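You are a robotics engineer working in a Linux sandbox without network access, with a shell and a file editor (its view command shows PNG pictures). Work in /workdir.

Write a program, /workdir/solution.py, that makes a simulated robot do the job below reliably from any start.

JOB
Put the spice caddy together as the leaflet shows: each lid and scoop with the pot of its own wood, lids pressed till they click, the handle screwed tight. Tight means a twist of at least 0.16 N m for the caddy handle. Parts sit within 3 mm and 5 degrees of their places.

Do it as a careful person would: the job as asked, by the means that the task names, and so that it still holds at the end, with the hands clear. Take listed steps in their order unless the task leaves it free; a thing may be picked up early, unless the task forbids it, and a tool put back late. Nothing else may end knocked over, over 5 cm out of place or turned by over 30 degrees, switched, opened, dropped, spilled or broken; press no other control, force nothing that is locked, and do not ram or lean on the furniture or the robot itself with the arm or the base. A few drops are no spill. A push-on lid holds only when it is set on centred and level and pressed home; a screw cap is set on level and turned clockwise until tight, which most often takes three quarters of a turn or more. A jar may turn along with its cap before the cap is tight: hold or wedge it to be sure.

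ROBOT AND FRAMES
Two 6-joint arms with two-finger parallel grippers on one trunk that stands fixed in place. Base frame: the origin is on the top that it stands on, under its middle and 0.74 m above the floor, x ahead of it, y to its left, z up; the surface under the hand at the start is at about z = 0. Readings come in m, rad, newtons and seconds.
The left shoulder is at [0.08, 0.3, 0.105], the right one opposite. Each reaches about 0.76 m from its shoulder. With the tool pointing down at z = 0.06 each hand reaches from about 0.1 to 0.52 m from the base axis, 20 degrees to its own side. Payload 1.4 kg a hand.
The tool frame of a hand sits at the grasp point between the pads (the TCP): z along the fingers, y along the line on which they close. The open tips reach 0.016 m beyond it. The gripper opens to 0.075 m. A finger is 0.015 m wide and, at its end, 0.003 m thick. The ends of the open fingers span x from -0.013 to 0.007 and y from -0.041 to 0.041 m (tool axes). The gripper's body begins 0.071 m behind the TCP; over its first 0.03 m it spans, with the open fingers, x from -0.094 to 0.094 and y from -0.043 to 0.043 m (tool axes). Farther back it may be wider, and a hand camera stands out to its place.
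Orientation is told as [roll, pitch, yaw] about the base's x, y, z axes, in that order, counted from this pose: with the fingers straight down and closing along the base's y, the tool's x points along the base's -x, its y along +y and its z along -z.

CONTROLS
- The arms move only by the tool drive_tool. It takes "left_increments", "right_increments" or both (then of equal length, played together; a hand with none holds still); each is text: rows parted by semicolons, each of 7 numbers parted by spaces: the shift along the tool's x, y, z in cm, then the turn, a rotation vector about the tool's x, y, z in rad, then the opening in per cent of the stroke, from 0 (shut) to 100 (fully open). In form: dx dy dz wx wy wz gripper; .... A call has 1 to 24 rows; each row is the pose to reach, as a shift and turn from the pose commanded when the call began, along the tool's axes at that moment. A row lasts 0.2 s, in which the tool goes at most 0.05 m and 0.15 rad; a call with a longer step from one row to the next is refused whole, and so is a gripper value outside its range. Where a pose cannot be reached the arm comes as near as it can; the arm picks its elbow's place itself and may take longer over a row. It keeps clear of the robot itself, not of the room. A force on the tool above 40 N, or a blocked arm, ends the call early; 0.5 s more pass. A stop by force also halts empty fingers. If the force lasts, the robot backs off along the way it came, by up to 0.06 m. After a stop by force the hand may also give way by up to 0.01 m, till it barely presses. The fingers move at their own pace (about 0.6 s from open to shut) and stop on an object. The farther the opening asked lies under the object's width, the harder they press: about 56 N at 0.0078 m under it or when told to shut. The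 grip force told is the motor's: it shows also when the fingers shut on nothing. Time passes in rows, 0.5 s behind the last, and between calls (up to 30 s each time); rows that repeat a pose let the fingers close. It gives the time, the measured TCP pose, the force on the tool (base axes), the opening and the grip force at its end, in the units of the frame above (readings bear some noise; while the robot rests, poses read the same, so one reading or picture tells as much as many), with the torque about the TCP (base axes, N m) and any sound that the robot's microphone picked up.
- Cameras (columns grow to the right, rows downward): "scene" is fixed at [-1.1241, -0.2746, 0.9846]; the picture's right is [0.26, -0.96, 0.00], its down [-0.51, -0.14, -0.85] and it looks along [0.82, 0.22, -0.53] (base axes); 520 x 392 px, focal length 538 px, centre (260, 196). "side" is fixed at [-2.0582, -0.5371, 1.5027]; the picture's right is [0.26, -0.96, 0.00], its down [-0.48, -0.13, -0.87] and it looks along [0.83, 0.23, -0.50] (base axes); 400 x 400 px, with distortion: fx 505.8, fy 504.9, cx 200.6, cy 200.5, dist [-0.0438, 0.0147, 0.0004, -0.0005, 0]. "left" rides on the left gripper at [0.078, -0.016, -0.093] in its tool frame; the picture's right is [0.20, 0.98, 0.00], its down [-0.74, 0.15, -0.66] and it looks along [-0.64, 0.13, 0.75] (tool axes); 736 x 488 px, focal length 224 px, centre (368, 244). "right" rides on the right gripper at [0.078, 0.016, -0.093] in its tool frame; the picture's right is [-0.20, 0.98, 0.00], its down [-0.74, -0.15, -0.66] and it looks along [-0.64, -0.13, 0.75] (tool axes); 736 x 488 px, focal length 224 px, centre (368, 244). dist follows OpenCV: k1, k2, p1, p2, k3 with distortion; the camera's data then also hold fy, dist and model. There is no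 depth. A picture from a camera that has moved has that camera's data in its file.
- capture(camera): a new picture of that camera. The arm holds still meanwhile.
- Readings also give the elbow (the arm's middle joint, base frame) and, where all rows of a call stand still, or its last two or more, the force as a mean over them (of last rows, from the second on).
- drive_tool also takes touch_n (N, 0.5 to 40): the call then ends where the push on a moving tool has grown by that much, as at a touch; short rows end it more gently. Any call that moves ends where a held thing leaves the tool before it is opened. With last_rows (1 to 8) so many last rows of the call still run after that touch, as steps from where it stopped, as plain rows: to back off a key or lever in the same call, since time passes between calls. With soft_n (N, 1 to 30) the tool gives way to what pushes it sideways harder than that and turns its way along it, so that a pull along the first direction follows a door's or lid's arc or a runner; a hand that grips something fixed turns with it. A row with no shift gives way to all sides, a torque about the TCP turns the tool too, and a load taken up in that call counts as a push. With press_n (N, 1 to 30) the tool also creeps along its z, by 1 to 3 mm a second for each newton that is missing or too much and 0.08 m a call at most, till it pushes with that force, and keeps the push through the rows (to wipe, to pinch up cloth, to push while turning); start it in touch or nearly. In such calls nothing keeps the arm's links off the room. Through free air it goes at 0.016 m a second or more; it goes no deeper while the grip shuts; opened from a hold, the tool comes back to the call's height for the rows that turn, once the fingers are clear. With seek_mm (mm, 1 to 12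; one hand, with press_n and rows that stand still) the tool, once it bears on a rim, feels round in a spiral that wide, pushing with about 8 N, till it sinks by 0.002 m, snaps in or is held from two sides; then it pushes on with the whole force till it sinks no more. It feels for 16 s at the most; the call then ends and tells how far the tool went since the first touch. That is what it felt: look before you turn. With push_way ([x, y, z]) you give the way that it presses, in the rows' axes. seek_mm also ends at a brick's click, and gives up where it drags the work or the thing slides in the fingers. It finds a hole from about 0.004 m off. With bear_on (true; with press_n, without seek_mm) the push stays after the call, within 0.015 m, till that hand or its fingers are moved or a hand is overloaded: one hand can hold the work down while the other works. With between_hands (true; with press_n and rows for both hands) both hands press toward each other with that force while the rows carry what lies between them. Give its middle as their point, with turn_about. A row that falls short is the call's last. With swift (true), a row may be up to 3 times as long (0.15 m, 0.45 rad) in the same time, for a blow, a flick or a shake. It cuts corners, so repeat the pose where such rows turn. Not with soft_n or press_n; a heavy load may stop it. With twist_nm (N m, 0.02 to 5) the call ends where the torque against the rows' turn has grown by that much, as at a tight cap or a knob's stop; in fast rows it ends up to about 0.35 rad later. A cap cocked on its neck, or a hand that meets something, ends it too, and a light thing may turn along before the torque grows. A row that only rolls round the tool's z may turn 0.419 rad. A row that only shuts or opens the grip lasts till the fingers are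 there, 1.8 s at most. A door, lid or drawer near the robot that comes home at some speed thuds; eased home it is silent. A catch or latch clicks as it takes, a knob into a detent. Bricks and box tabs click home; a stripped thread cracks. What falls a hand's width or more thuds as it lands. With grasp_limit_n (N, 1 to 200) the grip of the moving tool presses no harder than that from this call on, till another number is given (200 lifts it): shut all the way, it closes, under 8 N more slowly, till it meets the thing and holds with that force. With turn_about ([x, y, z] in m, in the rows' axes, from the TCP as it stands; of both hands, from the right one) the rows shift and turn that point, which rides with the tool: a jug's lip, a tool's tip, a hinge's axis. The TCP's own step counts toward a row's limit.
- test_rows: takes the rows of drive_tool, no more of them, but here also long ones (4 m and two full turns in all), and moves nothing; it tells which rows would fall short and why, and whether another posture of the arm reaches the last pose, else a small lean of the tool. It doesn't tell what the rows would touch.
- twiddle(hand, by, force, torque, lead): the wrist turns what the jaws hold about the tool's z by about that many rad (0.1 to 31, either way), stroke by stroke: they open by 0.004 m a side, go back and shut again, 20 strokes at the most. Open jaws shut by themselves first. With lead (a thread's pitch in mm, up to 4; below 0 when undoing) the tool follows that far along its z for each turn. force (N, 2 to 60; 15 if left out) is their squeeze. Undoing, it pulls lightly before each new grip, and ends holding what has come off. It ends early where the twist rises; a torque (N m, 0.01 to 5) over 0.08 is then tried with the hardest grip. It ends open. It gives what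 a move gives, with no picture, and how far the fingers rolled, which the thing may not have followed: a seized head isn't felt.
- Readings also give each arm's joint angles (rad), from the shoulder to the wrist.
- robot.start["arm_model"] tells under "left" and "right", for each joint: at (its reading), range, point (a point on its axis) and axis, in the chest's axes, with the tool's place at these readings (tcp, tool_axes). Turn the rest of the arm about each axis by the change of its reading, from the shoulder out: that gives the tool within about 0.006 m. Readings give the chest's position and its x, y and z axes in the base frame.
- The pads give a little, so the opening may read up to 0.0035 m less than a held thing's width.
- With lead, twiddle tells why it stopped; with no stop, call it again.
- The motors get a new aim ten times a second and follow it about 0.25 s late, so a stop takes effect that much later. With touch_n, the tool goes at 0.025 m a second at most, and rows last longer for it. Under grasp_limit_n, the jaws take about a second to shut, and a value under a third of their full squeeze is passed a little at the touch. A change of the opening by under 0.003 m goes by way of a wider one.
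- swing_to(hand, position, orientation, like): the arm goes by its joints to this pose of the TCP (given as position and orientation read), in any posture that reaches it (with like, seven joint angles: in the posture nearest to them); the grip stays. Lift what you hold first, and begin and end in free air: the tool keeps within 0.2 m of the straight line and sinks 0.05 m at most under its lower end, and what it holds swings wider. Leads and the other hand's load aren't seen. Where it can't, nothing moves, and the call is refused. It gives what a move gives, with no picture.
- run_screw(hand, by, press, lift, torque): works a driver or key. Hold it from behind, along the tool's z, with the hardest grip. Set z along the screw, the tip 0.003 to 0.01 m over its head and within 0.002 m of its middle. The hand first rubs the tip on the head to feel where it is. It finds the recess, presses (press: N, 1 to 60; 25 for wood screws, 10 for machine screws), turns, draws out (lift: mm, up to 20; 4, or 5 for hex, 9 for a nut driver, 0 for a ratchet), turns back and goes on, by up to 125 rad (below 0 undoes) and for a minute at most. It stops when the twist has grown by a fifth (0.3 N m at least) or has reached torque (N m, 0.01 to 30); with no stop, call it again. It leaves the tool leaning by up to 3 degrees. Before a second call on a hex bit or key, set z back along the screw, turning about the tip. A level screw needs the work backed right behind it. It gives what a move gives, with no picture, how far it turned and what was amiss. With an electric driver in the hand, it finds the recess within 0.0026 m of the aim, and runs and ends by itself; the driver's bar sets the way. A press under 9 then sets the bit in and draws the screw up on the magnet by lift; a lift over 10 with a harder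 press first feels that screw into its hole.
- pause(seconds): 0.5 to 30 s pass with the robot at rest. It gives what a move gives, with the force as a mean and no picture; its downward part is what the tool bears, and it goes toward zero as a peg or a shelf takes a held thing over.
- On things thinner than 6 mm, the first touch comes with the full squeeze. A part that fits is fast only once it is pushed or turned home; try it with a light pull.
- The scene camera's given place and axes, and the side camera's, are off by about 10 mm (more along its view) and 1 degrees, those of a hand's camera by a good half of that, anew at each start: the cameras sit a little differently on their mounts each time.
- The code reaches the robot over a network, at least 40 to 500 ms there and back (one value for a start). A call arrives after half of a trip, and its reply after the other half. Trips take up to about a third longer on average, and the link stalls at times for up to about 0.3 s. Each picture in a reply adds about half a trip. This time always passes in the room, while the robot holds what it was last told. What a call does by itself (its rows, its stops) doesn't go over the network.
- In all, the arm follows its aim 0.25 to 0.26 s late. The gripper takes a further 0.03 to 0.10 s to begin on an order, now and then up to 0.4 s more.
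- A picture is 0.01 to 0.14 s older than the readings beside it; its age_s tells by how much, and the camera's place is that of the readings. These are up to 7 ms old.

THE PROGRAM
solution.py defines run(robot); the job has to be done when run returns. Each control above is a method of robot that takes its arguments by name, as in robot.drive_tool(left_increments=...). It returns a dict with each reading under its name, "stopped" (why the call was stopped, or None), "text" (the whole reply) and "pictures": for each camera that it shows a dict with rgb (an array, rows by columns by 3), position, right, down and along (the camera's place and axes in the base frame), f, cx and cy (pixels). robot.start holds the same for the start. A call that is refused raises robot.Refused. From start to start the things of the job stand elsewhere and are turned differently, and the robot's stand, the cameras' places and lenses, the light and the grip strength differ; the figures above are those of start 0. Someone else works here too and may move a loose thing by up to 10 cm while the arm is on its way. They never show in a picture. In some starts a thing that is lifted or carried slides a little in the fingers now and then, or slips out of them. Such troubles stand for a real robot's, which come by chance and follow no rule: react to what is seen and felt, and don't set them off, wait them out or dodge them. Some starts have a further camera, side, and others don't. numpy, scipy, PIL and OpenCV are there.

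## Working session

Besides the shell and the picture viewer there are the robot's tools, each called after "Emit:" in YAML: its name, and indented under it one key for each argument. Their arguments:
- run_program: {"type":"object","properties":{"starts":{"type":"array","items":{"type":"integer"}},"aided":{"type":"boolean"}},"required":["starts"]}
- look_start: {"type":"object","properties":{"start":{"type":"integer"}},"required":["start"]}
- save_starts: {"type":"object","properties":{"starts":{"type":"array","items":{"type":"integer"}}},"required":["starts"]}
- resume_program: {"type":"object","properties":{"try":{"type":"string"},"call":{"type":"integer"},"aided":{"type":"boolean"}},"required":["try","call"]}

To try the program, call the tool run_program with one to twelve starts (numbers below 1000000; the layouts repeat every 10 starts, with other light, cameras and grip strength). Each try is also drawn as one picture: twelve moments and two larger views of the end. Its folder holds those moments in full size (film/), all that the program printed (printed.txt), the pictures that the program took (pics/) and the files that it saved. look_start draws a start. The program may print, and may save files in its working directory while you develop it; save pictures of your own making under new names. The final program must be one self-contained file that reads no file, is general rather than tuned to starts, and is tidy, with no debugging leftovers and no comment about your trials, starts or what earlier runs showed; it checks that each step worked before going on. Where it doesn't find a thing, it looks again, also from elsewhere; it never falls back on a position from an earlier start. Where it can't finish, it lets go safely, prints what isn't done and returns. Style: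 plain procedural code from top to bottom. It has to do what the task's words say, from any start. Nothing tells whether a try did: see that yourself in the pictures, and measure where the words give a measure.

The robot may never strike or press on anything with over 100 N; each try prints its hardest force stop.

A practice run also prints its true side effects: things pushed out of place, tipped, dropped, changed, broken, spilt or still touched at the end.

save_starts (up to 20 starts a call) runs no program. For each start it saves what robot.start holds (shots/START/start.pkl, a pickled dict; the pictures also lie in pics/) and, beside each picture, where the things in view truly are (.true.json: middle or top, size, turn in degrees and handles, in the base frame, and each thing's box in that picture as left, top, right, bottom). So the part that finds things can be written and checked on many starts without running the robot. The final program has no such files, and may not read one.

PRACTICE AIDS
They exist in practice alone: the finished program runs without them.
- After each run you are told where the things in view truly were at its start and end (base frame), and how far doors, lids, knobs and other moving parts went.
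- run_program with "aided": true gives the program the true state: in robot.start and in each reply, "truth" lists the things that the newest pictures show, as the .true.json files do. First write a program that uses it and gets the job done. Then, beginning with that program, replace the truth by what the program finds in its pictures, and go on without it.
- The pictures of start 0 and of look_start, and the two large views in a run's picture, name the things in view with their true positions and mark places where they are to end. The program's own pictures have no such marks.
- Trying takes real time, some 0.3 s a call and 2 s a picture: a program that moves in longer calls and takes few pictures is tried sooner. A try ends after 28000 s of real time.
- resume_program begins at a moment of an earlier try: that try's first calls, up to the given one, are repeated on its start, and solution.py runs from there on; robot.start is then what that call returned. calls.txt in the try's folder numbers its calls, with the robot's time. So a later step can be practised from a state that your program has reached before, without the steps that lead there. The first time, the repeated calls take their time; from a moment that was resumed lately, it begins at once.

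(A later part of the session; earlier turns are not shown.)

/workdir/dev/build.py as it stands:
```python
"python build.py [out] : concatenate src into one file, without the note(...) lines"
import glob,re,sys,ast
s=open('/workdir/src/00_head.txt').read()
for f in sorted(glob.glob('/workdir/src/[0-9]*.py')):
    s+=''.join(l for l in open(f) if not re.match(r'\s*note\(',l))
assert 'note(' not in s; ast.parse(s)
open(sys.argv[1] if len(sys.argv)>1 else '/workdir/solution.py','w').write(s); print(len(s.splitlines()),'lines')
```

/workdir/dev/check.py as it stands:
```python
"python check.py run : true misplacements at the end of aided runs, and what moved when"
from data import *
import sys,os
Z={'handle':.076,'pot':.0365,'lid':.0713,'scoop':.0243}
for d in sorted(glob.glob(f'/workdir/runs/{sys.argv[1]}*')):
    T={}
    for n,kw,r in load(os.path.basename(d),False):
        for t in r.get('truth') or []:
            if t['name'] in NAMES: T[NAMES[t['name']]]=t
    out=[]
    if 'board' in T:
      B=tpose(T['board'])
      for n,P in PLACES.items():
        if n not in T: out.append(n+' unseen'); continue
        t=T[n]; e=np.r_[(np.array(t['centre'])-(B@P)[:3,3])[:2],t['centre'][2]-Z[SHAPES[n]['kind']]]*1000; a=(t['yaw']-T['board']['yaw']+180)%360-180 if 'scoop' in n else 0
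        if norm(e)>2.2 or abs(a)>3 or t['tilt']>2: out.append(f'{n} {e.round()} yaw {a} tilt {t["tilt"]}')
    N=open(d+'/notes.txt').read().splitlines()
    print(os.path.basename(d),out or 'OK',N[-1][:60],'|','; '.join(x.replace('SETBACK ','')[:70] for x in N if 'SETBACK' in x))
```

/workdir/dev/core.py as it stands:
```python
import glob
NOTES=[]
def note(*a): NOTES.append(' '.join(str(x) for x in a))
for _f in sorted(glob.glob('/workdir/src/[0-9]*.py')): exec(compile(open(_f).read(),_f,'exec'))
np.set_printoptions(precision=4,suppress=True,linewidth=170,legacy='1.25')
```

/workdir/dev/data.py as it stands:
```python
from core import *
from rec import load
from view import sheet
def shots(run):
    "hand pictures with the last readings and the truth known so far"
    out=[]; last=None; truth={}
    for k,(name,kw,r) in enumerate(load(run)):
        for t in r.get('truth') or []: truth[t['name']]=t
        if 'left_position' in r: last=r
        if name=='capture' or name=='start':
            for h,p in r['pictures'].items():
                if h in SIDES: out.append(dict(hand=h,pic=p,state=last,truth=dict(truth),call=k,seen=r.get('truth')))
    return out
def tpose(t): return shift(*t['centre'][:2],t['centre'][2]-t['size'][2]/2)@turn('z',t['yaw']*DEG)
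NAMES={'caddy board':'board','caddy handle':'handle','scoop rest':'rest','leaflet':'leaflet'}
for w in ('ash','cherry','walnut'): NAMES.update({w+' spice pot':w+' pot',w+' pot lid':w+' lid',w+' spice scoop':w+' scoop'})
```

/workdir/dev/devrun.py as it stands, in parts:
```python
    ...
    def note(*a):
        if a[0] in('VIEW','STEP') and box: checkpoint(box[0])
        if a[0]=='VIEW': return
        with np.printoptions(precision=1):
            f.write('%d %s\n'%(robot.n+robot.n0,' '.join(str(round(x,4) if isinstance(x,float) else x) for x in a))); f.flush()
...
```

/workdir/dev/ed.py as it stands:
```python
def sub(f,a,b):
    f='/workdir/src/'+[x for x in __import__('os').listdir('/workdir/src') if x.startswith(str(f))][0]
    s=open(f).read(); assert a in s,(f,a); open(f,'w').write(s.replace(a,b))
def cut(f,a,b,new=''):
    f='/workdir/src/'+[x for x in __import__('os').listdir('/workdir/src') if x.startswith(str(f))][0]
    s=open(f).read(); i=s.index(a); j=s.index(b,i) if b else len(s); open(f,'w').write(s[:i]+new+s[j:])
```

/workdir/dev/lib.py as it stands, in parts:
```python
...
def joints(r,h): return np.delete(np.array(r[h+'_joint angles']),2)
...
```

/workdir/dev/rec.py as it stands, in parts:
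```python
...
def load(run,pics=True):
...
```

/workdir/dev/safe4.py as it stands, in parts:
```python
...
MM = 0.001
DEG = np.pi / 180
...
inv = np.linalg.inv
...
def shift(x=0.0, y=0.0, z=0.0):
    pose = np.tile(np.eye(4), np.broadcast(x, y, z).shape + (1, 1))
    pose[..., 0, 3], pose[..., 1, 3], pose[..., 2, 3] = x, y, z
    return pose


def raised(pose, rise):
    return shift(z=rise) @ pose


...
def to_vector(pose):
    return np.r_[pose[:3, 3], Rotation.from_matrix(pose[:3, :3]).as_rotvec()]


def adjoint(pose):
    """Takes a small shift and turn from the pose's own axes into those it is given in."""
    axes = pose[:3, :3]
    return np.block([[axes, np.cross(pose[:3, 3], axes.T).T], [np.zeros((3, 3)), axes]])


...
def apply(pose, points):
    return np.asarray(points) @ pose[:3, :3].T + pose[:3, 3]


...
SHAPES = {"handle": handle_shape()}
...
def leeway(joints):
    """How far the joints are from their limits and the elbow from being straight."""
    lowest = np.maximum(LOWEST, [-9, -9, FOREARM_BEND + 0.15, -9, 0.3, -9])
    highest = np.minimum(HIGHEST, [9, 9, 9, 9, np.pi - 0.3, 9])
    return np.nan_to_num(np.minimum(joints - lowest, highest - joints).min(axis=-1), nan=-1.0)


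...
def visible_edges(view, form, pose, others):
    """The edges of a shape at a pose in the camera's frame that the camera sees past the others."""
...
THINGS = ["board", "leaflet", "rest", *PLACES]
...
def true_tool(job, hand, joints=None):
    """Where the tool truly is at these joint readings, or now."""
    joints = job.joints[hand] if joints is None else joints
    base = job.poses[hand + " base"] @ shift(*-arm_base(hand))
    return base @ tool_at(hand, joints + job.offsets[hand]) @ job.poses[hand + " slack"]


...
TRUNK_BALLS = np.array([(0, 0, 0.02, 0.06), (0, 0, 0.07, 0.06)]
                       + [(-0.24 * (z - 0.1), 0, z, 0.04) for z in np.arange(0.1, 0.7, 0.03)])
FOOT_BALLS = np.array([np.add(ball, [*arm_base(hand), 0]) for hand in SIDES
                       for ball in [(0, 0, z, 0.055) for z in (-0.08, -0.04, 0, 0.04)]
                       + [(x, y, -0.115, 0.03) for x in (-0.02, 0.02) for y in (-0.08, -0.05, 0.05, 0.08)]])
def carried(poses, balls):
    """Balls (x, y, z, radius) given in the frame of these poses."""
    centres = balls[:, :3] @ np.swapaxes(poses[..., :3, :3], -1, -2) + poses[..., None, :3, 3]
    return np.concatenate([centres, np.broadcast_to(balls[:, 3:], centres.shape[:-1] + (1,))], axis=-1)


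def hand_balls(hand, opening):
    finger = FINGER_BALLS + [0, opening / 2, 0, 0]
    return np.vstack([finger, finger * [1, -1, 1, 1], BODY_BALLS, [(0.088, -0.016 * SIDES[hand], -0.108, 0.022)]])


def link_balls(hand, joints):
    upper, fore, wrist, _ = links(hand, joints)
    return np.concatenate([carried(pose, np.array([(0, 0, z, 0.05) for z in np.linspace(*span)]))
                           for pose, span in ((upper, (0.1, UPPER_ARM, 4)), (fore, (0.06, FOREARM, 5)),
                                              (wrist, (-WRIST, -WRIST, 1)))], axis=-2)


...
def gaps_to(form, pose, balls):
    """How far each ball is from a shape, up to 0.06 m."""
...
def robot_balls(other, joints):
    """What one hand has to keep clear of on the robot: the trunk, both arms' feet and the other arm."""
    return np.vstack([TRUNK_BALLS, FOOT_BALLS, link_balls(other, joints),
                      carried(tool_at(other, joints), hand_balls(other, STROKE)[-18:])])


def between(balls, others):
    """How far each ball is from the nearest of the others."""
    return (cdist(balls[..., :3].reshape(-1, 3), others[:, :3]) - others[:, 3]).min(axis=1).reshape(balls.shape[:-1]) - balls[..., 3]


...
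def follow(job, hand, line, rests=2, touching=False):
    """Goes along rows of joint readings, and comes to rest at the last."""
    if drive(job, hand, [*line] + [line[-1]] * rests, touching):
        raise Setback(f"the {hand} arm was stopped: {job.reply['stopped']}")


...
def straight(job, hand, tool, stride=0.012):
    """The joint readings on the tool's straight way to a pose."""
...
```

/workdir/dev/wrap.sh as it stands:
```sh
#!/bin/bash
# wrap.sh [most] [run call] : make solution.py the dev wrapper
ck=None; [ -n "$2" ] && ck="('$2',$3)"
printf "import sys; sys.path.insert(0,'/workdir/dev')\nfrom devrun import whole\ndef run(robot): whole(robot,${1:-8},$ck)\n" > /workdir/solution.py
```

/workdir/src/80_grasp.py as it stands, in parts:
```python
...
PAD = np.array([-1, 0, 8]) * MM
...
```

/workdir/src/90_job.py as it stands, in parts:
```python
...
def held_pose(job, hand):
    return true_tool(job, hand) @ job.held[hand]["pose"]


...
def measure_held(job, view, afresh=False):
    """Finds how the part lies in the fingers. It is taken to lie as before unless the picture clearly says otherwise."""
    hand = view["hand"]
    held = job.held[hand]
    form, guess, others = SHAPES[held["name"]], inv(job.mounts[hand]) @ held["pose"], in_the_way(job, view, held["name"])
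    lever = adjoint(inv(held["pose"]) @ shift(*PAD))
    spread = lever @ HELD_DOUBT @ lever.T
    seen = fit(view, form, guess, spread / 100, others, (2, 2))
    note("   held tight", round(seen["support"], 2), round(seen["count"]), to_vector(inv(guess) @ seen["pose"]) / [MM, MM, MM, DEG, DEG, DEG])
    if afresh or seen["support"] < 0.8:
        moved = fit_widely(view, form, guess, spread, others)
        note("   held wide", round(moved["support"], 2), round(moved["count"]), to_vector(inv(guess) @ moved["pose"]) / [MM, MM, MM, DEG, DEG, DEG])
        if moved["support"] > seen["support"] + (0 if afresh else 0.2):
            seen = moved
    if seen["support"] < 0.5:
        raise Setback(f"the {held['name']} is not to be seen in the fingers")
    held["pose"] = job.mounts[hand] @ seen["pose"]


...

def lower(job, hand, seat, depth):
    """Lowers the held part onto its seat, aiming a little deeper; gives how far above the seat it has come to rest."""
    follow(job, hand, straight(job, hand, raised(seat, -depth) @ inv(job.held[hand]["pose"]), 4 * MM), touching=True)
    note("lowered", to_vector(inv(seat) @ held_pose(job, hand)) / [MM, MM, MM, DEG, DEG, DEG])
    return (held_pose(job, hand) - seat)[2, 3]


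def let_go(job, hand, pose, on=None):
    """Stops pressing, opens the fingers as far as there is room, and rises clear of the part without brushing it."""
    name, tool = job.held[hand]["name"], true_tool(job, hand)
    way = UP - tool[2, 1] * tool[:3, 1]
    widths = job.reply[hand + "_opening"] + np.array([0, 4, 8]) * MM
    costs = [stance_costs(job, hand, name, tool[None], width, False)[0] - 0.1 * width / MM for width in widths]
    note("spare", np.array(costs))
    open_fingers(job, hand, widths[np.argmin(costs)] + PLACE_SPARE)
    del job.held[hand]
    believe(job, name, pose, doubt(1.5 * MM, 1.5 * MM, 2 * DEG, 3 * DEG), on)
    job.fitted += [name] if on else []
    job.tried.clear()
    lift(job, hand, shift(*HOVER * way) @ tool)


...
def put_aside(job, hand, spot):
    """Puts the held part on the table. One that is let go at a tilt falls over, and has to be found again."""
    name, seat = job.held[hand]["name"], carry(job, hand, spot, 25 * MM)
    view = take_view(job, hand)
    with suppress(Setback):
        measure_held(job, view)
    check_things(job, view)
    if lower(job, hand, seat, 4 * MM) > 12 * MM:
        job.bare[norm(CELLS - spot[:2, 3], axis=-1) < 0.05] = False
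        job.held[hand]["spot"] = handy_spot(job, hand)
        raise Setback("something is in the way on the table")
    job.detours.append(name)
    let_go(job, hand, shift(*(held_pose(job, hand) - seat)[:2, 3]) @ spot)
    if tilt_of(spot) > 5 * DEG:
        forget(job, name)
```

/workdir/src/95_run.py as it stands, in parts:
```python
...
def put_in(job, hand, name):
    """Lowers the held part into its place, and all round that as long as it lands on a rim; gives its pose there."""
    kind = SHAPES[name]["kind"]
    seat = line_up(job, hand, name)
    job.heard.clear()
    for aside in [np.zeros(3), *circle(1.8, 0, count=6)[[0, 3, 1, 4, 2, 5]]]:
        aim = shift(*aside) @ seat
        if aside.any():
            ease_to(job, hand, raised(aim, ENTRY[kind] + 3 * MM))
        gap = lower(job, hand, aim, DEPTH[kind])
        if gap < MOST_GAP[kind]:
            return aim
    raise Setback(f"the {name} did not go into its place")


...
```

```bash
cd /workdir; grep "plan walnut scoop" runs/039_start212/notes.txt runs/032_start132/notes.txt; ls runs/039_start212/film; sed -n '1,/^PLAY/p' src/70_move.py
```

```text
runs/039_start212/notes.txt:439 plan walnut scoop right 19 direct 11.0 11.0 0.1 8.7 0
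runs/032_start132/notes.txt:411 plan walnut scoop right 19 direct 11.1 11.1 0.1 8.9 0
00_0s.png
01_61s.png
02_87s.png
03_123s.png
04_153s.png
05_212s.png
06_265s.png
07_367s.png
08_455s.png
09_624s.png
10_733s.png
11_848s.png


# ---------------------------------------------------------------- keeping clear

# Balls that cover a finger (z, y beyond its pad, radius, the x of each) and the rest of the hand.
FINGER_BALLS = np.array([(x, y, z, r) for z, y, r, row in (
    (14, 1.4, 1.5, (-4.3, 0, 4.3)), (5, 2.4, 2.5, (-12, -5, 3.3)), (-4, 3.2, 3.5, (-20, -9, 2.5)),
    (-13, 4, 4.5, (-27, -17, -8, 1.5)), (-26, 7.5, 7, (-37, -24, -12, -1)), (-40, 11, 9.5, (-48, -33, -18, -3)),
    (-55, 15, 12, (-60, -42, -24, -6))) for x in row]) * MM
BODY_BALLS = np.array([(x, y, -80, 21) for x in (-75, -53, -31, -8) for y in (-24, 0, 24)]
                      + [(-44, 0, z, 38) for z in (-115, -145, -175)] + [(20, 0, -113, 14), (50, 0, -113, 14)]) * MM
TRUNK_BALLS = np.array([(0, 0, 0.02, 0.06), (0, 0, 0.07, 0.06)]
                       + [(-0.24 * (z - 0.1), 0, z, 0.04) for z in np.arange(0.1, 0.7, 0.03)])
FOOT_BALLS = np.array([np.add(ball, [*arm_base(hand), 0]) for hand in SIDES
                       for ball in [(0, 0, z, 0.055) for z in (-0.08, -0.04, 0, 0.04)]
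                       + [(x, y, -0.115, 0.03) for x in (-0.02, 0.02) for y in (-0.08, -0.05, 0.05, 0.08)]])


def carried(poses, balls):
    """Balls (x, y, z, radius) given in the frame of these poses."""
    centres = balls[:, :3] @ np.swapaxes(poses[..., :3, :3], -1, -2) + poses[..., None, :3, 3]
    return np.concatenate([centres, np.broadcast_to(balls[:, 3:], centres.shape[:-1] + (1,))], axis=-1)


def hand_balls(hand, opening):
    finger = FINGER_BALLS + [0, opening / 2, 0, 0]
    return np.vstack([finger, finger * [1, -1, 1, 1], BODY_BALLS, [(0.088, -0.016 * SIDES[hand], -0.108, 0.022)]])


def link_balls(hand, joints):
    upper, fore, wrist, _ = links(hand, joints)
    return np.concatenate([carried(pose, np.array([(0, 0, z, 0.05) for z in np.linspace(*span)]))
                           for pose, span in ((upper, (0.1, UPPER_ARM, 4)), (fore, (0.06, FOREARM, 5)),
                                              (wrist, (-WRIST, -WRIST, 1)))], axis=-2)


def part_balls(name):
    """Balls that cover a part, in its own frame."""
    points = SHAPES[name]["edges"]["at"]
    cells = np.unique(np.rint(points / (12 * MM)), axis=0, return_index=True)[1]
    return np.c_[points[cells], np.full(len(cells), 2 * MM)]


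def gaps_to(form, pose, balls):
    """How far each ball is from a shape, up to 0.06 m."""
    x, y, z, length, width, rounding, height = form["blocks"].T
    points, gaps = apply(inv(pose), balls[..., :3]), np.full(balls.shape[:-1], 0.06)
    extent = np.array([(np.abs(x) + length + rounding).max(), (np.abs(y) + width + rounding).max(), (z + height).max()])
    near = (np.abs(points) < extent + 0.06 + balls[..., 3:]).all(axis=-1)
    px, py, pz = points[near].T[..., None]
    aside = np.hypot(np.maximum(np.abs(px - x) - length, 0), np.maximum(np.abs(py - y) - width, 0)) - rounding
    above = np.abs(pz - z) - height
    distance = np.hypot(np.maximum(aside, 0), np.maximum(above, 0)) + np.minimum(np.maximum(aside, above), 0)
    gaps[near] = np.minimum(0.06, distance.min(axis=-1) - balls[near][:, 3])
    return gaps


def gaps_to_things(job, balls, but=()):
    """How far each ball is from each thing that stands about, or stood there when it was last seen."""
    poses = {**job.lost, **job.poses}
    return [gaps_to(SHAPES[name], poses[name], balls) for name in THINGS if name in poses and name not in but]


def room(job, balls, but=()):
    """How far each ball is from the nearest thing, up to 0.06 m."""
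    return np.min([np.full(balls.shape[:-1], 0.06), *gaps_to_things(job, balls, but)], axis=0)


def robot_balls(other, joints):
    """What one hand has to keep clear of on the robot: the trunk, both arms' feet and the other arm."""
    return np.vstack([TRUNK_BALLS, FOOT_BALLS, link_balls(other, joints),
                      carried(tool_at(other, joints), hand_balls(other, STROKE)[-18:])])


def between(balls, others):
    """How far each ball is from the nearest of the others."""
    return (cdist(balls[..., :3].reshape(-1, 3), others[:, :3]) - others[:, 3]).min(axis=1).reshape(balls.shape[:-1]) - balls[..., 3]


def clearance(job, hand, joints, opening, load=None):
    """The gaps from the arm, the hand and its load to each obstacle, at each row of joint readings."""
    balls = hand_balls(hand, opening)
    if load:
        balls = np.vstack([balls, carried(load["pose"], part_balls(load["name"]))])
    balls, arm = carried(true_tool(job, hand, joints), balls), link_balls(hand, joints)
    gaps = [balls[..., 2] - balls[..., 3], between(balls, robot_balls(other_hand(hand), job.joints[other_hand(hand)])),
            between(arm, TRUNK_BALLS), *gaps_to_things(job, np.concatenate([balls, arm], axis=-2))]
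    return np.stack([gap.min(axis=-1) for gap in gaps], axis=-1)


def pose_steps(poses):
    """The shift and the turn from each pose to the next."""
    cosine = (dot(poses[1:, :3, :3], poses[:-1, :3, :3]).sum(axis=-1) - 1) / 2
    return norm(np.diff(poses[:, :3, 3], axis=0), axis=1), np.arccos(np.clip(cosine, -1, 1))


def joint_line(hand, start, end, stride, swing):
    """Joint angles from start to end, in steps of the tool no longer than a stride and a swing."""
    shifts, turns = pose_steps(tool_at(hand, np.linspace(start, end, 11)))
    return np.linspace(start, end, 1 + max(1, int(np.ceil(10 * max(shifts.max() / stride, turns.max() / swing)))))


def lookout(hand, bearing, pitch, shoulder=-0.3, wrist=1.48):
    """The arm drawn up, with its camera looking out over the table."""
    return np.array([-SIDES[hand] * bearing, shoulder, np.pi - pitch - shoulder - wrist, wrist, np.pi / 2, 0])


PARKED = {"left": lookout("left", 50 * DEG, 10 * DEG), "right": lookout("right", -20 * DEG, 10 * DEG)}


def find_route(job, hand, start, end):
    """The shortest way by up to two further postures that keeps clear of everything, or None."""
    load, bearings = job.held.get(hand), -SIDES[hand] * np.array([start[0], end[0]])
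    opening = job.reply[hand + "_opening"] if load else job.openings[hand]
    vias = [lookout(hand, bearing, 15 * DEG, shoulder) for bearing in bearings for shoulder in (-0.3, -0.55)]
    vias += [np.minimum(joints_for(hand, raised(tool_at(hand, joints), rise)), HIGHEST - 0.07)
             for joints in (start, end) for rise in (0.03, 0.06, 0.1, 0.15)]
    for choice in job.random.uniform([bearings.min() - 0.3, 0, -0.6, 0.9], [bearings.max() + 0.3, 0.7, 0.7, 1.48], (40, 4)):
        vias.append(np.r_[lookout(hand, *choice)[:4], (start[4:] + end[4:]) / 2])
    nodes = np.array([start, end] + [via for via in vias if leeway(np.array(via)) > 0.04])
    tools, gaps = tool_at(hand, nodes)[:, :3, 3], clearance(job, hand, nodes, opening, load)
    lengths = cdist(tools, tools) + 0.08 * cdist(nodes, nodes)
    least = {}

    def margin(a, b):
        """The margin that a stretch keeps; less is asked to an obstacle near a start or an end that has less to it."""
        if (a, b) not in least:
            line = joint_line(hand, nodes[a], nodes[b], 0.012, 0.1)
            gap = clearance(job, hand, line, opening, load)
            away = cdist(tool_at(hand, line)[:, :3, 3], tools[:2])[..., None]
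            allowed = (gaps[:2] - 2 * MM + 0.15 * away).min(axis=1)
            least[a, b] = np.where(gap >= allowed, 1.0, gap).min()
        return least[a, b]

    for wanted in (0.022, 0.012, 0.005):
        free = [k for k in range(2, len(nodes)) if gaps[k].min() > wanted]
        routes = [(0, 1)] + [(0, a, 1) for a in free] + [(0, a, b, 1) for a in free for b in free if a != b]
        for route in sorted(routes, key=lambda route: sum(lengths[a, b] for a, b in zip(route, route[1:]))):
            stretches = sorted(zip(route, route[1:]), key=lambda pair: min(pair) > 1)
            if all(margin(a, b) > wanted for a, b in stretches):
                return nodes[list(route)]
    return None


# ---------------------------------------------------------------- moving

class Setback(Exception):
    """A step did not work out, and has to be tried anew."""


# How far each joint's command runs ahead before friction lets the joint follow, and the torque per radian beyond that.
PLAY = np.array([2.3, 6.3, 6.7, 5.6, 3.9, 2.3]) * 1e-3
```

```bash
cd /workdir/dev; cat > e.py <<'E'
from core import *
import pickle,gzip
for n in (455,465,496):
    job=pickle.load(gzip.open(f'/workdir/runs/039_start212/ck{n}.pkl.gz')); h='right'; q=job.joints[h]
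    T=true_tool(job,h); hb=hand_balls(h,.028); b=carried(T,hb); arm=link_balls(h,q)
    print(n,q/DEG,leeway(q),'tool',T[:3,3],T[:3,2],T[:3,0])
    for name in THINGS:
        if name in job.poses:
            g=gaps_to(SHAPES[name],job.poses[name],b); ga=gaps_to(SHAPES[name],job.poses[name],arm)
            if min(g.min(),ga.min())<.03: print('  ',name,round(g.min()*1e3,1),hb[g.argmin()]*1e3,'arm',round(ga.min()*1e3,1), apply(inv(T),job.poses[name][:3,3]+[0,0,.1])*1e3 if name=='handle' else '')
    print('  robot',between(b,robot_balls('left',job.joints['left'])).min(),between(arm,TRUNK_BALLS).min(), between(b,FOOT_BALLS).min(),between(arm,robot_balls('left',job.joints['left'])).min())
E
python e.py
```

```text
455 [ 69.3465  47.2014  50.9248  59.1184  54.7374 -78.3994] 0.49863491776364177 tool [0.2017 0.2114 0.0695] [-0.4227  0.4345 -0.7953] [ 0.7241 -0.3658 -0.5847]
   handle 4.7 [  50.    0. -113.   14.] arm 60.0 [  41.0522   32.6658 -100.5178]
  robot 0.08187086543525222 0.11138746828648054 0.08187086543525222 -0.007534118871561808
465 [ 69.2649  45.0411  58.0601  51.1705  53.3865 -78.0158] 0.6231696415405944 tool [0.2    0.2157 0.0569] [-0.4307  0.4695 -0.7707] [ 0.7204 -0.3356 -0.607 ]
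   board 19.3 [ 4.3 15.4 14.   1.5] arm 60.0 
   handle -0.0 [  20.    0. -113.   14.] arm 48.3 [  31.6714   29.7555 -114.6825]
  robot 0.07962767142488396 0.11151237279078892 0.07962767142488396 -0.009199902365926972
496 [ 69.7438  43.8051  59.9321  49.6309  54.2384 -76.9016] 0.6466391285983506 tool [0.1973 0.2153 0.0584] [-0.4173  0.4755 -0.7744] [ 0.7235 -0.3418 -0.5997]
   board 21.0 [ 4.3 15.4 14.   1.5] arm 60.0 
   handle 0.6 [  20.    0. -113.   14.] arm 50.3 [  34.07     30.181  -114.1409]
  robot 0.07697007656305625 0.10973625843805303 0.07697007656305625 -0.010156749038144723
```

```bash
cd /workdir/dev; python - <<'E'
from ed import *
cut(90,'def lower(job','def let_go','''def lower(job, hand, seat, depth, most_gap):
    """Lowers the held part onto its seat, aiming a little deeper; tells whether it has come to rest within a gap of it.

    While it ends up short without bearing on anything, friction holds the arm back, and it is aimed deeper still.
    """
    for deeper in (0, 3 * MM, 6 * MM):
        follow(job, hand, straight(job, hand, raised(seat, -depth - deeper) @ inv(job.held[hand]["pose"]), 4 * MM), touching=True)
        note("lowered", to_vector(inv(seat) @ held_pose(job, hand)) / [MM, MM, MM, DEG, DEG, DEG])
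        gap = (held_pose(job, hand) - seat)[2, 3]
        if gap < most_gap - 2 * MM or job.reply[hand + "_mean force"][2] > 4:
            break
    return gap < most_gap


''')
sub(90,"if lower(job, hand, seat, 4 * MM) > 12 * MM:","if not lower(job, hand, seat, 4 * MM, 12 * MM):")
sub(95,'''        gap = lower(job, hand, aim, DEPTH[kind])
        if gap < MOST_GAP[kind]:
''','''        if lower(job, hand, aim, DEPTH[kind], MOST_GAP[kind]):
''')
sub(90,'''    lever = adjoint(inv(held["pose"]) @ shift(*PAD))
''','''    if visible_edges(view, form, guess, others)["weight"].sum() < 15:
        return
    lever = adjoint(inv(held["pose"]) @ shift(*PAD))
''')
E
cd ..; python dev/build.py; dev/wrap.sh 8
```

```text
1998 lines
```

Emit:
run_program:
  starts: [211,213,222,223,226,227]
  aided: true

```text
start 211: the program ran to its end; ended at 832 s after 501 calls; force stops 0; side effects: none; picture: runs/040_start211/film.png
truly, at the start (base frame, m): caddy board middle [0.357, 0.199, 0.017], turned -91.0 degrees; ash spice pot middle [0.333, 0.426, 0.025], turned 156.0 degrees; ash spice scoop middle [0.17, -0.025, 0.007], turned -119.0 degrees; cherry spice pot middle [0.16, 0.487, 0.025], turned -161.0 degrees; cherry spice scoop middle [0.285, -0.256, 0.007], turned 140.0 degrees; walnut spice pot middle [0.215, 0.631, 0.025], turned 115.0 degrees; walnut spice scoop middle [0.223, 0.132, 0.007], turned 122.0 degrees; ash pot lid middle [0.564, -0.063, 0.016], turned -101.0 degrees; cherry pot lid middle [0.384, 0.013, 0.016], turned 116.0 degrees; walnut pot lid middle [0.488, -0.27, 0.016], turned -142.0 degrees; caddy handle middle [0.385, 0.544, 0.056], turned -165.0 degrees; leaflet middle [0.571, 0.304, 0.133], turned -92.0 degrees;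 oiled scoop middle [0.341, -0.543, 0.024], turned 0.0 degrees; scoop rest middle [0.266, -0.08, 0.007], turned -90.0 degrees; oiled spoon middle [0.158, -0.531, 0.02], turned 0.0 degrees; oiled scoop middle [0.341, -0.634, 0.024], turned 0.0 degrees
truly, at the end (base frame, m): caddy board middle [0.358, 0.199, 0.017], turned -91.0 degrees; ash spice pot middle [0.406, 0.277, 0.036], turned 107.0 degrees; ash spice scoop middle [0.302, 0.28, 0.024], turned -91.0 degrees; cherry spice pot middle [0.405, 0.198, 0.036], turned 168.0 degrees; cherry spice scoop middle [0.302, 0.2, 0.024], turned -91.0 degrees; walnut spice pot middle [0.403, 0.118, 0.036], turned 25.0 degrees; walnut spice scoop middle [0.299, 0.121, 0.024], turned -90.0 degrees; ash pot lid middle [0.406, 0.277, 0.071], turned -59.0 degrees; cherry pot lid middle [0.405, 0.198, 0.071], turned -167.0 degrees; walnut pot lid middle [0.403, 0.118, 0.071], turned -94.0 degrees; caddy handle middle [0.351, 0.199, 0.076], turned 149.0 degrees; oiled spoon middle [0.158, -0.531, 0.02], turned 0.0 degrees; oiled scoop middle [0.341, -0.543, 0.024], turned 0.0 degrees; oiled spoon middle [0.158, -0.6, 0.02], turned 0.0 degrees; oiled spoon rest middle [0.162, -0.635, 0.007], turned -90.0 degrees; scoop rest middle [0.266, -0.08, 0.007], turned -90.0 degrees
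Trying again: the ash lid is not where it was.
Trying again: the left arm was stopped: stopped in row 9 (left hand): the held thing left the tool; the commanded pose is now the measured one.
The caddy is put together.

start 213: the program ran to its end; ended at 947 s after 512 calls; force stops 0; side effects: none; picture: runs/040_start213/film.png
truly, at the start (base frame, m): caddy board middle [0.458, 0.194, 0.017], turned -68.0 degrees; ash spice pot middle [0.677, 0.343, 0.025], turned -96.0 degrees; ash spice scoop middle [0.222, -0.102, 0.007], turned 117.0 degrees; cherry spice pot middle [0.728, 0.218, 0.025], turned 29.0 degrees; cherry spice scoop middle [0.344, -0.03, 0.007], turned -28.0 degrees; walnut spice pot middle [0.473, 0.446, 0.025], turned 28.0 degrees; walnut spice scoop middle [0.248, 0.136, 0.007], turned -7.0 degrees; ash pot lid middle [-0.001, -0.125, 0.016], turned -52.0 degrees; cherry pot lid middle [0.098, 0.091, 0.016], turned -71.0 degrees; walnut pot lid middle [0.256, -0.188, 0.016], turned 132.0 degrees; caddy handle middle [0.591, 0.485, 0.056], turned -29.0 degrees; scoop rest middle [0.131, -0.032, 0.007], turned -135.0 degrees; leaflet middle [0.596, -0.038, 0.133], turned -135.0 degrees
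truly, at the end (base frame, m): caddy board middle [0.46, 0.194, 0.017], turned -69.0 degrees; ash spice pot middle [0.473, 0.285, 0.036], turned -104.0 degrees; ash spice scoop middle [0.377, 0.247, 0.024], turned -68.0 degrees; cherry spice pot middle [0.503, 0.21, 0.036], turned 50.0 degrees; cherry spice scoop middle [0.406, 0.173, 0.024], turned -68.0 degrees; walnut spice pot middle [0.532, 0.136, 0.036], turned 4.0 degrees; walnut spice scoop middle [0.436, 0.098, 0.024], turned -69.0 degrees; ash pot lid middle [0.473, 0.285, 0.071], turned 129.0 degrees; cherry pot lid middle [0.503, 0.21, 0.071], turned 34.0 degrees; walnut pot lid middle [0.532, 0.136, 0.071], turned -170.0 degrees; caddy handle middle [0.453, 0.191, 0.076], turned -68.0 degrees; scoop rest middle [0.131, -0.032, 0.007], turned -135.0 degrees; oiled scoop middle [-0.143, -0.413, 0.024], turned -45.0 degrees
The caddy is put together.

start 222: the program ran to its end; ended at 746 s after 438 calls; force stops 0; side effects: none; picture: runs/040_start222/film.png
truly, at the start (base frame, m): caddy board middle [0.253, 0.122, 0.017], turned 153.0 degrees; ash spice pot middle [0.352, 0.512, 0.025], turned -99.0 degrees; ash spice scoop middle [0.185, -0.263, 0.007], turned 20.0 degrees; cherry spice pot middle [0.316, 0.341, 0.025], turned 3.0 degrees; cherry spice scoop middle [0.175, -0.204, 0.007], turned -178.0 degrees; walnut spice pot middle [0.452, 0.354, 0.025], turned -175.0 degrees; walnut spice scoop middle [0.492, -0.306, 0.007], turned -71.0 degrees; ash pot lid middle [0.348, -0.342, 0.016], turned 21.0 degrees; cherry pot lid middle [0.454, -0.044, 0.016], turned -133.0 degrees; walnut pot lid middle [0.447, -0.171, 0.016], turned 19.0 degrees; caddy handle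 middle [0.262, 0.48, 0.056], turned 7.0 degrees; scoop rest middle [0.293, -0.158, 0.007], turned -115.0 degrees; leaflet middle [0.611, 0.113, 0.133], turned -89.0 degrees; oiled scoop middle [0.341, -0.643, 0.024], turned 0.0 degrees; oiled spoon middle [0.158, -0.631, 0.02], turned 0.0 degrees
truly, at the end (base frame, m): caddy board middle [0.258, 0.122, 0.017], turned 148.0 degrees; ash spice pot middle [0.3, 0.04, 0.036], turned -178.0 degrees; ash spice scoop middle [0.356, 0.129, 0.024], turned 149.0 degrees; cherry spice pot middle [0.233, 0.082, 0.036], turned -105.0 degrees; cherry spice scoop middle [0.288, 0.17, 0.024], turned 148.0 degrees; walnut spice pot middle [0.166, 0.125, 0.036], turned 18.0 degrees; walnut spice scoop middle [0.22, 0.213, 0.024], turned 149.0 degrees; ash pot lid middle [0.3, 0.04, 0.071], turned 96.0 degrees; cherry pot lid middle [0.233, 0.082, 0.071], turned -104.0 degrees; walnut pot lid middle [0.166, 0.125, 0.071], turned 80.0 degrees; caddy handle middle [0.262, 0.128, 0.076], turned -86.0 degrees; scoop rest middle [0.293, -0.158, 0.007], turned -115.0 degrees; oiled spoon middle [0.158, -0.631, 0.02], turned 0.0 degrees; oiled scoop middle [0.341, -0.643, 0.024], turned 0.0 degrees; oiled spoon middle [0.158, -0.7, 0.02], turned 0.0 degrees; oiled spoon rest middle [0.162, -0.735, 0.007], turned -90.0 degrees
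The caddy is put together.

start 223: the program ran to its end; ended at 849 s after 494 calls; force stops 0; side effects: none; picture: runs/040_start223/film.png
truly, at the start (base frame, m): caddy board middle [0.458, 0.194, 0.017], turned -68.0 degrees; ash spice pot middle [0.677, 0.343, 0.025], turned -96.0 degrees; ash spice scoop middle [0.222, -0.102, 0.007], turned 117.0 degrees; cherry spice pot middle [0.728, 0.218, 0.025], turned 29.0 degrees; cherry spice scoop middle [0.344, -0.03, 0.007], turned -28.0 degrees; walnut spice pot middle [0.473, 0.446, 0.025], turned 28.0 degrees; walnut spice scoop middle [0.248, 0.136, 0.007], turned -7.0 degrees; ash pot lid middle [-0.001, -0.125, 0.016], turned -52.0 degrees; cherry pot lid middle [0.098, 0.091, 0.016], turned -71.0 degrees; walnut pot lid middle [0.256, -0.188, 0.016], turned 132.0 degrees; caddy handle middle [0.591, 0.485, 0.056], turned -29.0 degrees; scoop rest middle [0.131, -0.032, 0.007], turned -135.0 degrees; leaflet middle [0.596, -0.038, 0.133], turned -135.0 degrees
truly, at the end (base frame, m): caddy board middle [0.46, 0.195, 0.017], turned -69.0 degrees; ash spice pot middle [0.476, 0.286, 0.036], turned -90.0 degrees; ash spice scoop middle [0.379, 0.249, 0.024], turned -70.0 degrees; cherry spice pot middle [0.503, 0.211, 0.036], turned 78.0 degrees; cherry spice scoop middle [0.405, 0.176, 0.024], turned -70.0 degrees; walnut spice pot middle [0.532, 0.136, 0.036], turned 2.0 degrees; walnut spice scoop middle [0.435, 0.102, 0.024], turned -69.0 degrees; ash pot lid middle [0.476, 0.286, 0.071], turned 128.0 degrees; cherry pot lid middle [0.503, 0.211, 0.071], turned 33.0 degrees; walnut pot lid middle [0.532, 0.136, 0.071], turned -169.0 degrees; caddy handle middle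 [0.453, 0.193, 0.076], turned -69.0 degrees; scoop rest middle [0.131, -0.032, 0.007], turned -135.0 degrees; oiled scoop middle [-0.143, -0.413, 0.024], turned -45.0 degrees
Trying again: the ash scoop is not where it was.
The caddy is put together.

start 226: the program ran to its end; ended at 793 s after 467 calls; force stops 0; side effects: none; picture: runs/040_start226/film.png
truly, at the start (base frame, m): caddy board middle [0.266, 0.211, 0.017], turned -21.0 degrees; ash spice pot middle [0.307, 0.491, 0.025], turned 151.0 degrees; ash spice scoop middle [0.12, -0.046, 0.007], turned -8.0 degrees; cherry spice pot middle [0.398, 0.544, 0.025], turned -101.0 degrees; cherry spice scoop middle [0.142, -0.127, 0.007], turned -164.0 degrees; walnut spice pot middle [0.277, 0.393, 0.025], turned -106.0 degrees; walnut spice scoop middle [0.195, 0.023, 0.007], turned 48.0 degrees; ash pot lid middle [0.335, -0.315, 0.016], turned -18.0 degrees; cherry pot lid middle [0.358, -0.152, 0.016], turned -47.0 degrees; walnut pot lid middle [0.475, -0.152, 0.016], turned 1.0 degrees; caddy handle middle [0.164, 0.492, 0.056], turned -53.0 degrees; leaflet middle [0.531, 0.139, 0.133], turned -89.0 degrees; scoop rest middle [0.226, -0.11, 0.007], turned -85.0 degrees; oiled scoop middle [0.291, -0.593, 0.024], turned 0.0 degrees; oiled spoon middle [0.108, -0.581, 0.02], turned 0.0 degrees; oiled scoop middle [0.291, -0.684, 0.024], turned 0.0 degrees
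truly, at the end (base frame, m): caddy board middle [0.267, 0.212, 0.017], turned -22.0 degrees; ash spice pot middle [0.21, 0.286, 0.036], turned 160.0 degrees; ash spice scoop middle [0.172, 0.189, 0.024], turned -22.0 degrees; cherry spice pot middle [0.284, 0.256, 0.036], turned 72.0 degrees; cherry spice scoop middle [0.246, 0.16, 0.024], turned -21.0 degrees; walnut spice pot middle [0.358, 0.227, 0.036], turned -143.0 degrees; walnut spice scoop middle [0.32, 0.131, 0.024], turned -21.0 degrees; ash pot lid middle [0.21, 0.286, 0.071], turned 118.0 degrees; cherry pot lid middle [0.284, 0.256, 0.071], turned -62.0 degrees; walnut pot lid middle [0.358, 0.227, 0.071], turned 61.0 degrees; caddy handle middle [0.264, 0.206, 0.076], turned -130.0 degrees; oiled scoop middle [0.291, -0.593, 0.024], turned 0.0 degrees; oiled spoon middle [0.108, -0.581, 0.02], turned 0.0 degrees; scoop rest middle [0.226, -0.11, 0.007], turned -85.0 degrees; oiled spoon middle [0.108, -0.65, 0.02], turned 0.0 degrees; oiled scoop middle [0.291, -0.684, 0.024], turned 0.0 degrees
The caddy is put together.

start 227: the program ran to its end; ended at 805 s after 469 calls; force stops 0; side effects: none; picture: runs/040_start227/film.png
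truly, at the start (base frame, m): caddy board middle [0.332, 0.231, 0.017], turned -93.0 degrees; ash spice pot middle [0.352, 0.689, 0.025], turned 32.0 degrees; ash spice scoop middle [0.493, -0.194, 0.007], turned -43.0 degrees; cherry spice pot middle [0.454, 0.43, 0.025], turned 52.0 degrees; cherry spice scoop middle [0.186, 0.035, 0.007], turned -180.0 degrees; walnut spice pot middle [0.261, 0.423, 0.025], turned -1.0 degrees; walnut spice scoop middle [0.197, -0.181, 0.007], turned -165.0 degrees; ash pot lid middle [0.572, -0.058, 0.016], turned -165.0 degrees; cherry pot lid middle [0.189, 0.098, 0.016], turned 176.0 degrees; walnut pot lid middle [0.378, 0.027, 0.016], turned -66.0 degrees; caddy handle middle [0.162, 0.234, 0.056], turned 94.0 degrees; leaflet middle [0.607, 0.248, 0.133], turned -91.0 degrees; oiled scoop middle [0.341, -0.543, 0.024], turned 0.0 degrees; scoop rest middle [0.266, -0.08, 0.007], turned -90.0 degrees; oiled spoon middle [0.158, -0.531, 0.02], turned 0.0 degrees; oiled scoop middle [0.341, -0.634, 0.024], turned 0.0 degrees
truly, at the end (base frame, m): caddy board middle [0.332, 0.232, 0.017], turned -93.0 degrees; ash spice pot middle [0.382, 0.309, 0.036], turned -14.0 degrees; ash spice scoop middle [0.278, 0.314, 0.024], turned -93.0 degrees; cherry spice pot middle [0.377, 0.229, 0.036], turned 94.0 degrees; cherry spice scoop middle [0.274, 0.234, 0.024], turned -93.0 degrees; walnut spice pot middle [0.373, 0.15, 0.036], turned -5.0 degrees; walnut spice scoop middle [0.269, 0.155, 0.024], turned -93.0 degrees; ash pot lid middle [0.382, 0.309, 0.071], turned -59.0 degrees; cherry pot lid middle [0.377, 0.229, 0.071], turned -94.0 degrees; walnut pot lid middle [0.373, 0.15, 0.071], turned -53.0 degrees; caddy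 handle middle [0.324, 0.232, 0.076], turned 75.0 degrees; oiled spoon middle [0.158, -0.531, 0.02], turned 0.0 degrees; oiled scoop middle [0.341, -0.543, 0.024], turned 0.0 degrees; oiled spoon middle [0.158, -0.6, 0.02], turned 0.0 degrees; oiled spoon rest middle [0.162, -0.635, 0.007], turned -90.0 degrees; scoop rest middle [0.266, -0.08, 0.007], turned -90.0 degrees
Trying again: the right arm was stopped: stopped in row 12 (right hand): the held thing left the tool; the commanded pose is now the measured one.
The caddy is put together.
```

```bash
cd /workdir; python dev/build.py; cp solution.py dev/safe5.py; cd dev; export OMP_NUM_THREADS=1; python check.py 040 | cut -c1-170; cd ..; for s in 222 223; do echo $s; grep "placed .* scoop" runs/040_start$s/notes.txt | uniq | tail -6; done; for d in runs/039* runs/040*; do echo -n "$(basename $d): "; grep turned $d/notes.txt | tail -5 | awk '{printf "%s:%s ", $3, $4}'; echo; done
```

```text
1998 lines
040_start211 OK 501 END 711 67 | 249 the ash lid is not where it was; 446 the left arm was stopped: stopped in row 9 (left hand): the held t
040_start213 OK 512 END 792 68 | 
040_start222 OK 438 END 654 55 | 
040_start223 ['walnut scoop [ 0.  2. -0.] yaw 0.0 tilt 0'] 494 END 736 74 | 363 the ash scoop is not where it was
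040_start226 ['walnut scoop [ 0.  2. -0.] yaw 1.0 tilt 0'] 467 END 704 63 | 
040_start227 OK 469 END 691 70 | 368 the right arm was stopped: stopped in row 12 (right hand): the hel
222
378 placed ash scoop [-0.2 -0.  -0.6  0.4 -0.1  0.4]
403 placed cherry scoop [-0.1  0.3 -0.9 -0.1  1.2  0.8]
428 placed walnut scoop [ 0.8 -0.2 -0.3 -0.3 -0.7  0.5]
433 placed ash scoop [ 0.4 -0.3 -0.5  0.3 -0.2  0.7]
433 placed cherry scoop [-0.   0.2 -0.9 -1.2  0.7 -0. ]
437 placed walnut scoop [ 0.3 -0.4 -0.9  1.3  0.  -0. ]
223
409 placed ash scoop [ 0.6  0.2 -0.4  0.5 -0.1 -0.1]
463 placed cherry scoop [-0.3 -1.1 -1.2 -0.8 -1.  -0.2]
487 placed walnut scoop [-0.7  0.2 -1.4 -0.9 -0.9  1.3]
493 placed ash scoop [ 0.9  0.1 -0.1 -0.8 -0.5 -0.5]
493 placed cherry scoop [-0.8 -1.3 -0.6 -2.5 -0.4 -0.5]
493 placed walnut scoop [-0.8  0.4 -1.  -0.8 -0.9  0.9]
039_start210: 1410:0.06 1429:0.13 1443:0.28 1450:0.33 1453:0.58 
039_start211: 1413:0.08 1431:0.12 1446:0.28 1453:0.32 1457:0.51 
039_start212: 1400:0.09 1417:0.09 1435:0.18 1447:0.29 1452:0.38 
039_start213: 1416:0.12 1431:0.18 1443:0.33 1447:0.32 1451:0.71 
039_start214: 1389:0.05 1409:0.04 1429:0.16 1442:0.27 1449:0.35 
039_start215: 1398:0.05 1418:0.11 1435:0.15 1449:0.31 1454:1.02 
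039_start216: 1388:0.09 1405:0.07 1423:0.05 1442:0.24 1450:0.33 
039_start217: 1412:0.05 1431:0.15 1444:0.31 1448:0.32 1452:0.33 
039_start218: 1411:0.07 1430:0.23 1440:0.34 1443:0.26 1451:0.78 
039_start219: 1421:0.08 1439:0.27 1446:0.3 1451:0.28 1457:0.92 
040_start211: 1432:0.21 1442:0.29 1448:0.33 1451:0.3 1456:0.83 
040_start213: 1413:0.1 1430:0.24 1439:0.33 1443:0.26 1451:0.68 
040_start222: 1415:0.08 1433:0.08 1451:0.31 1455:0.28 1462:0.46 
040_start223: 1391:0.09 1409:0.06 1428:0.15 1443:0.27 1450:0.73 
040_start226: 1389:0.08 1407:0.03 1427:0.15 1440:0.26 1448:0.34 
040_start227: 1416:0.05 1434:0.23 1443:0.25 1451:0.32 1454:0.35 
```

```bash
cd /workdir; export OMP_NUM_THREADS=1; cmp solution.py dev/safe5.py && echo same; wc -l solution.py; cat dev/endchk.py
```

```text
same
1998 solution.py
"endchk.py < text : lines 'start bx by yaw | 10 x (x y z yaw)' in the printed order"
import sys,numpy as np
P=[(-80,46.3,36.5),(-80,-57.6,24.3),(0,46.3,36.5),(0,-57.6,24.3),(80,46.3,36.5),(80,-57.6,24.3),(-80,46.3,71.3),(0,46.3,71.3),(80,46.3,71.3),(0,-7.5,76)]
N='apot ascoop cpot cscoop wpot wscoop alid clid wlid handle'.split()
for l in sys.stdin:
    a,b=l.split('|'); s,bx,by,yaw=map(float,a.split()); T=[list(map(float,x.split())) for x in b.split(';')]
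    best=None
    for dy in np.arange(-.5,.51,.1):
        c,n=np.cos(np.radians(yaw+dy)),np.sin(np.radians(yaw+dy))
        e=[np.linalg.norm([bx+c*p[0]-n*p[1]-t[0],by+n*p[0]+c*p[1]-t[1],p[2]-t[2]]) for p,t in zip(P,T)]
        if best is None or sum(np.square(e))<sum(np.square(best)): best=e
    print(int(s),'worst %.1f mm (%s)'%(max(best),N[int(np.argmax(best))]),'scoop yaw',[round((t[3]-yaw+180)%360-180) for t in T if len(t)>3])
```

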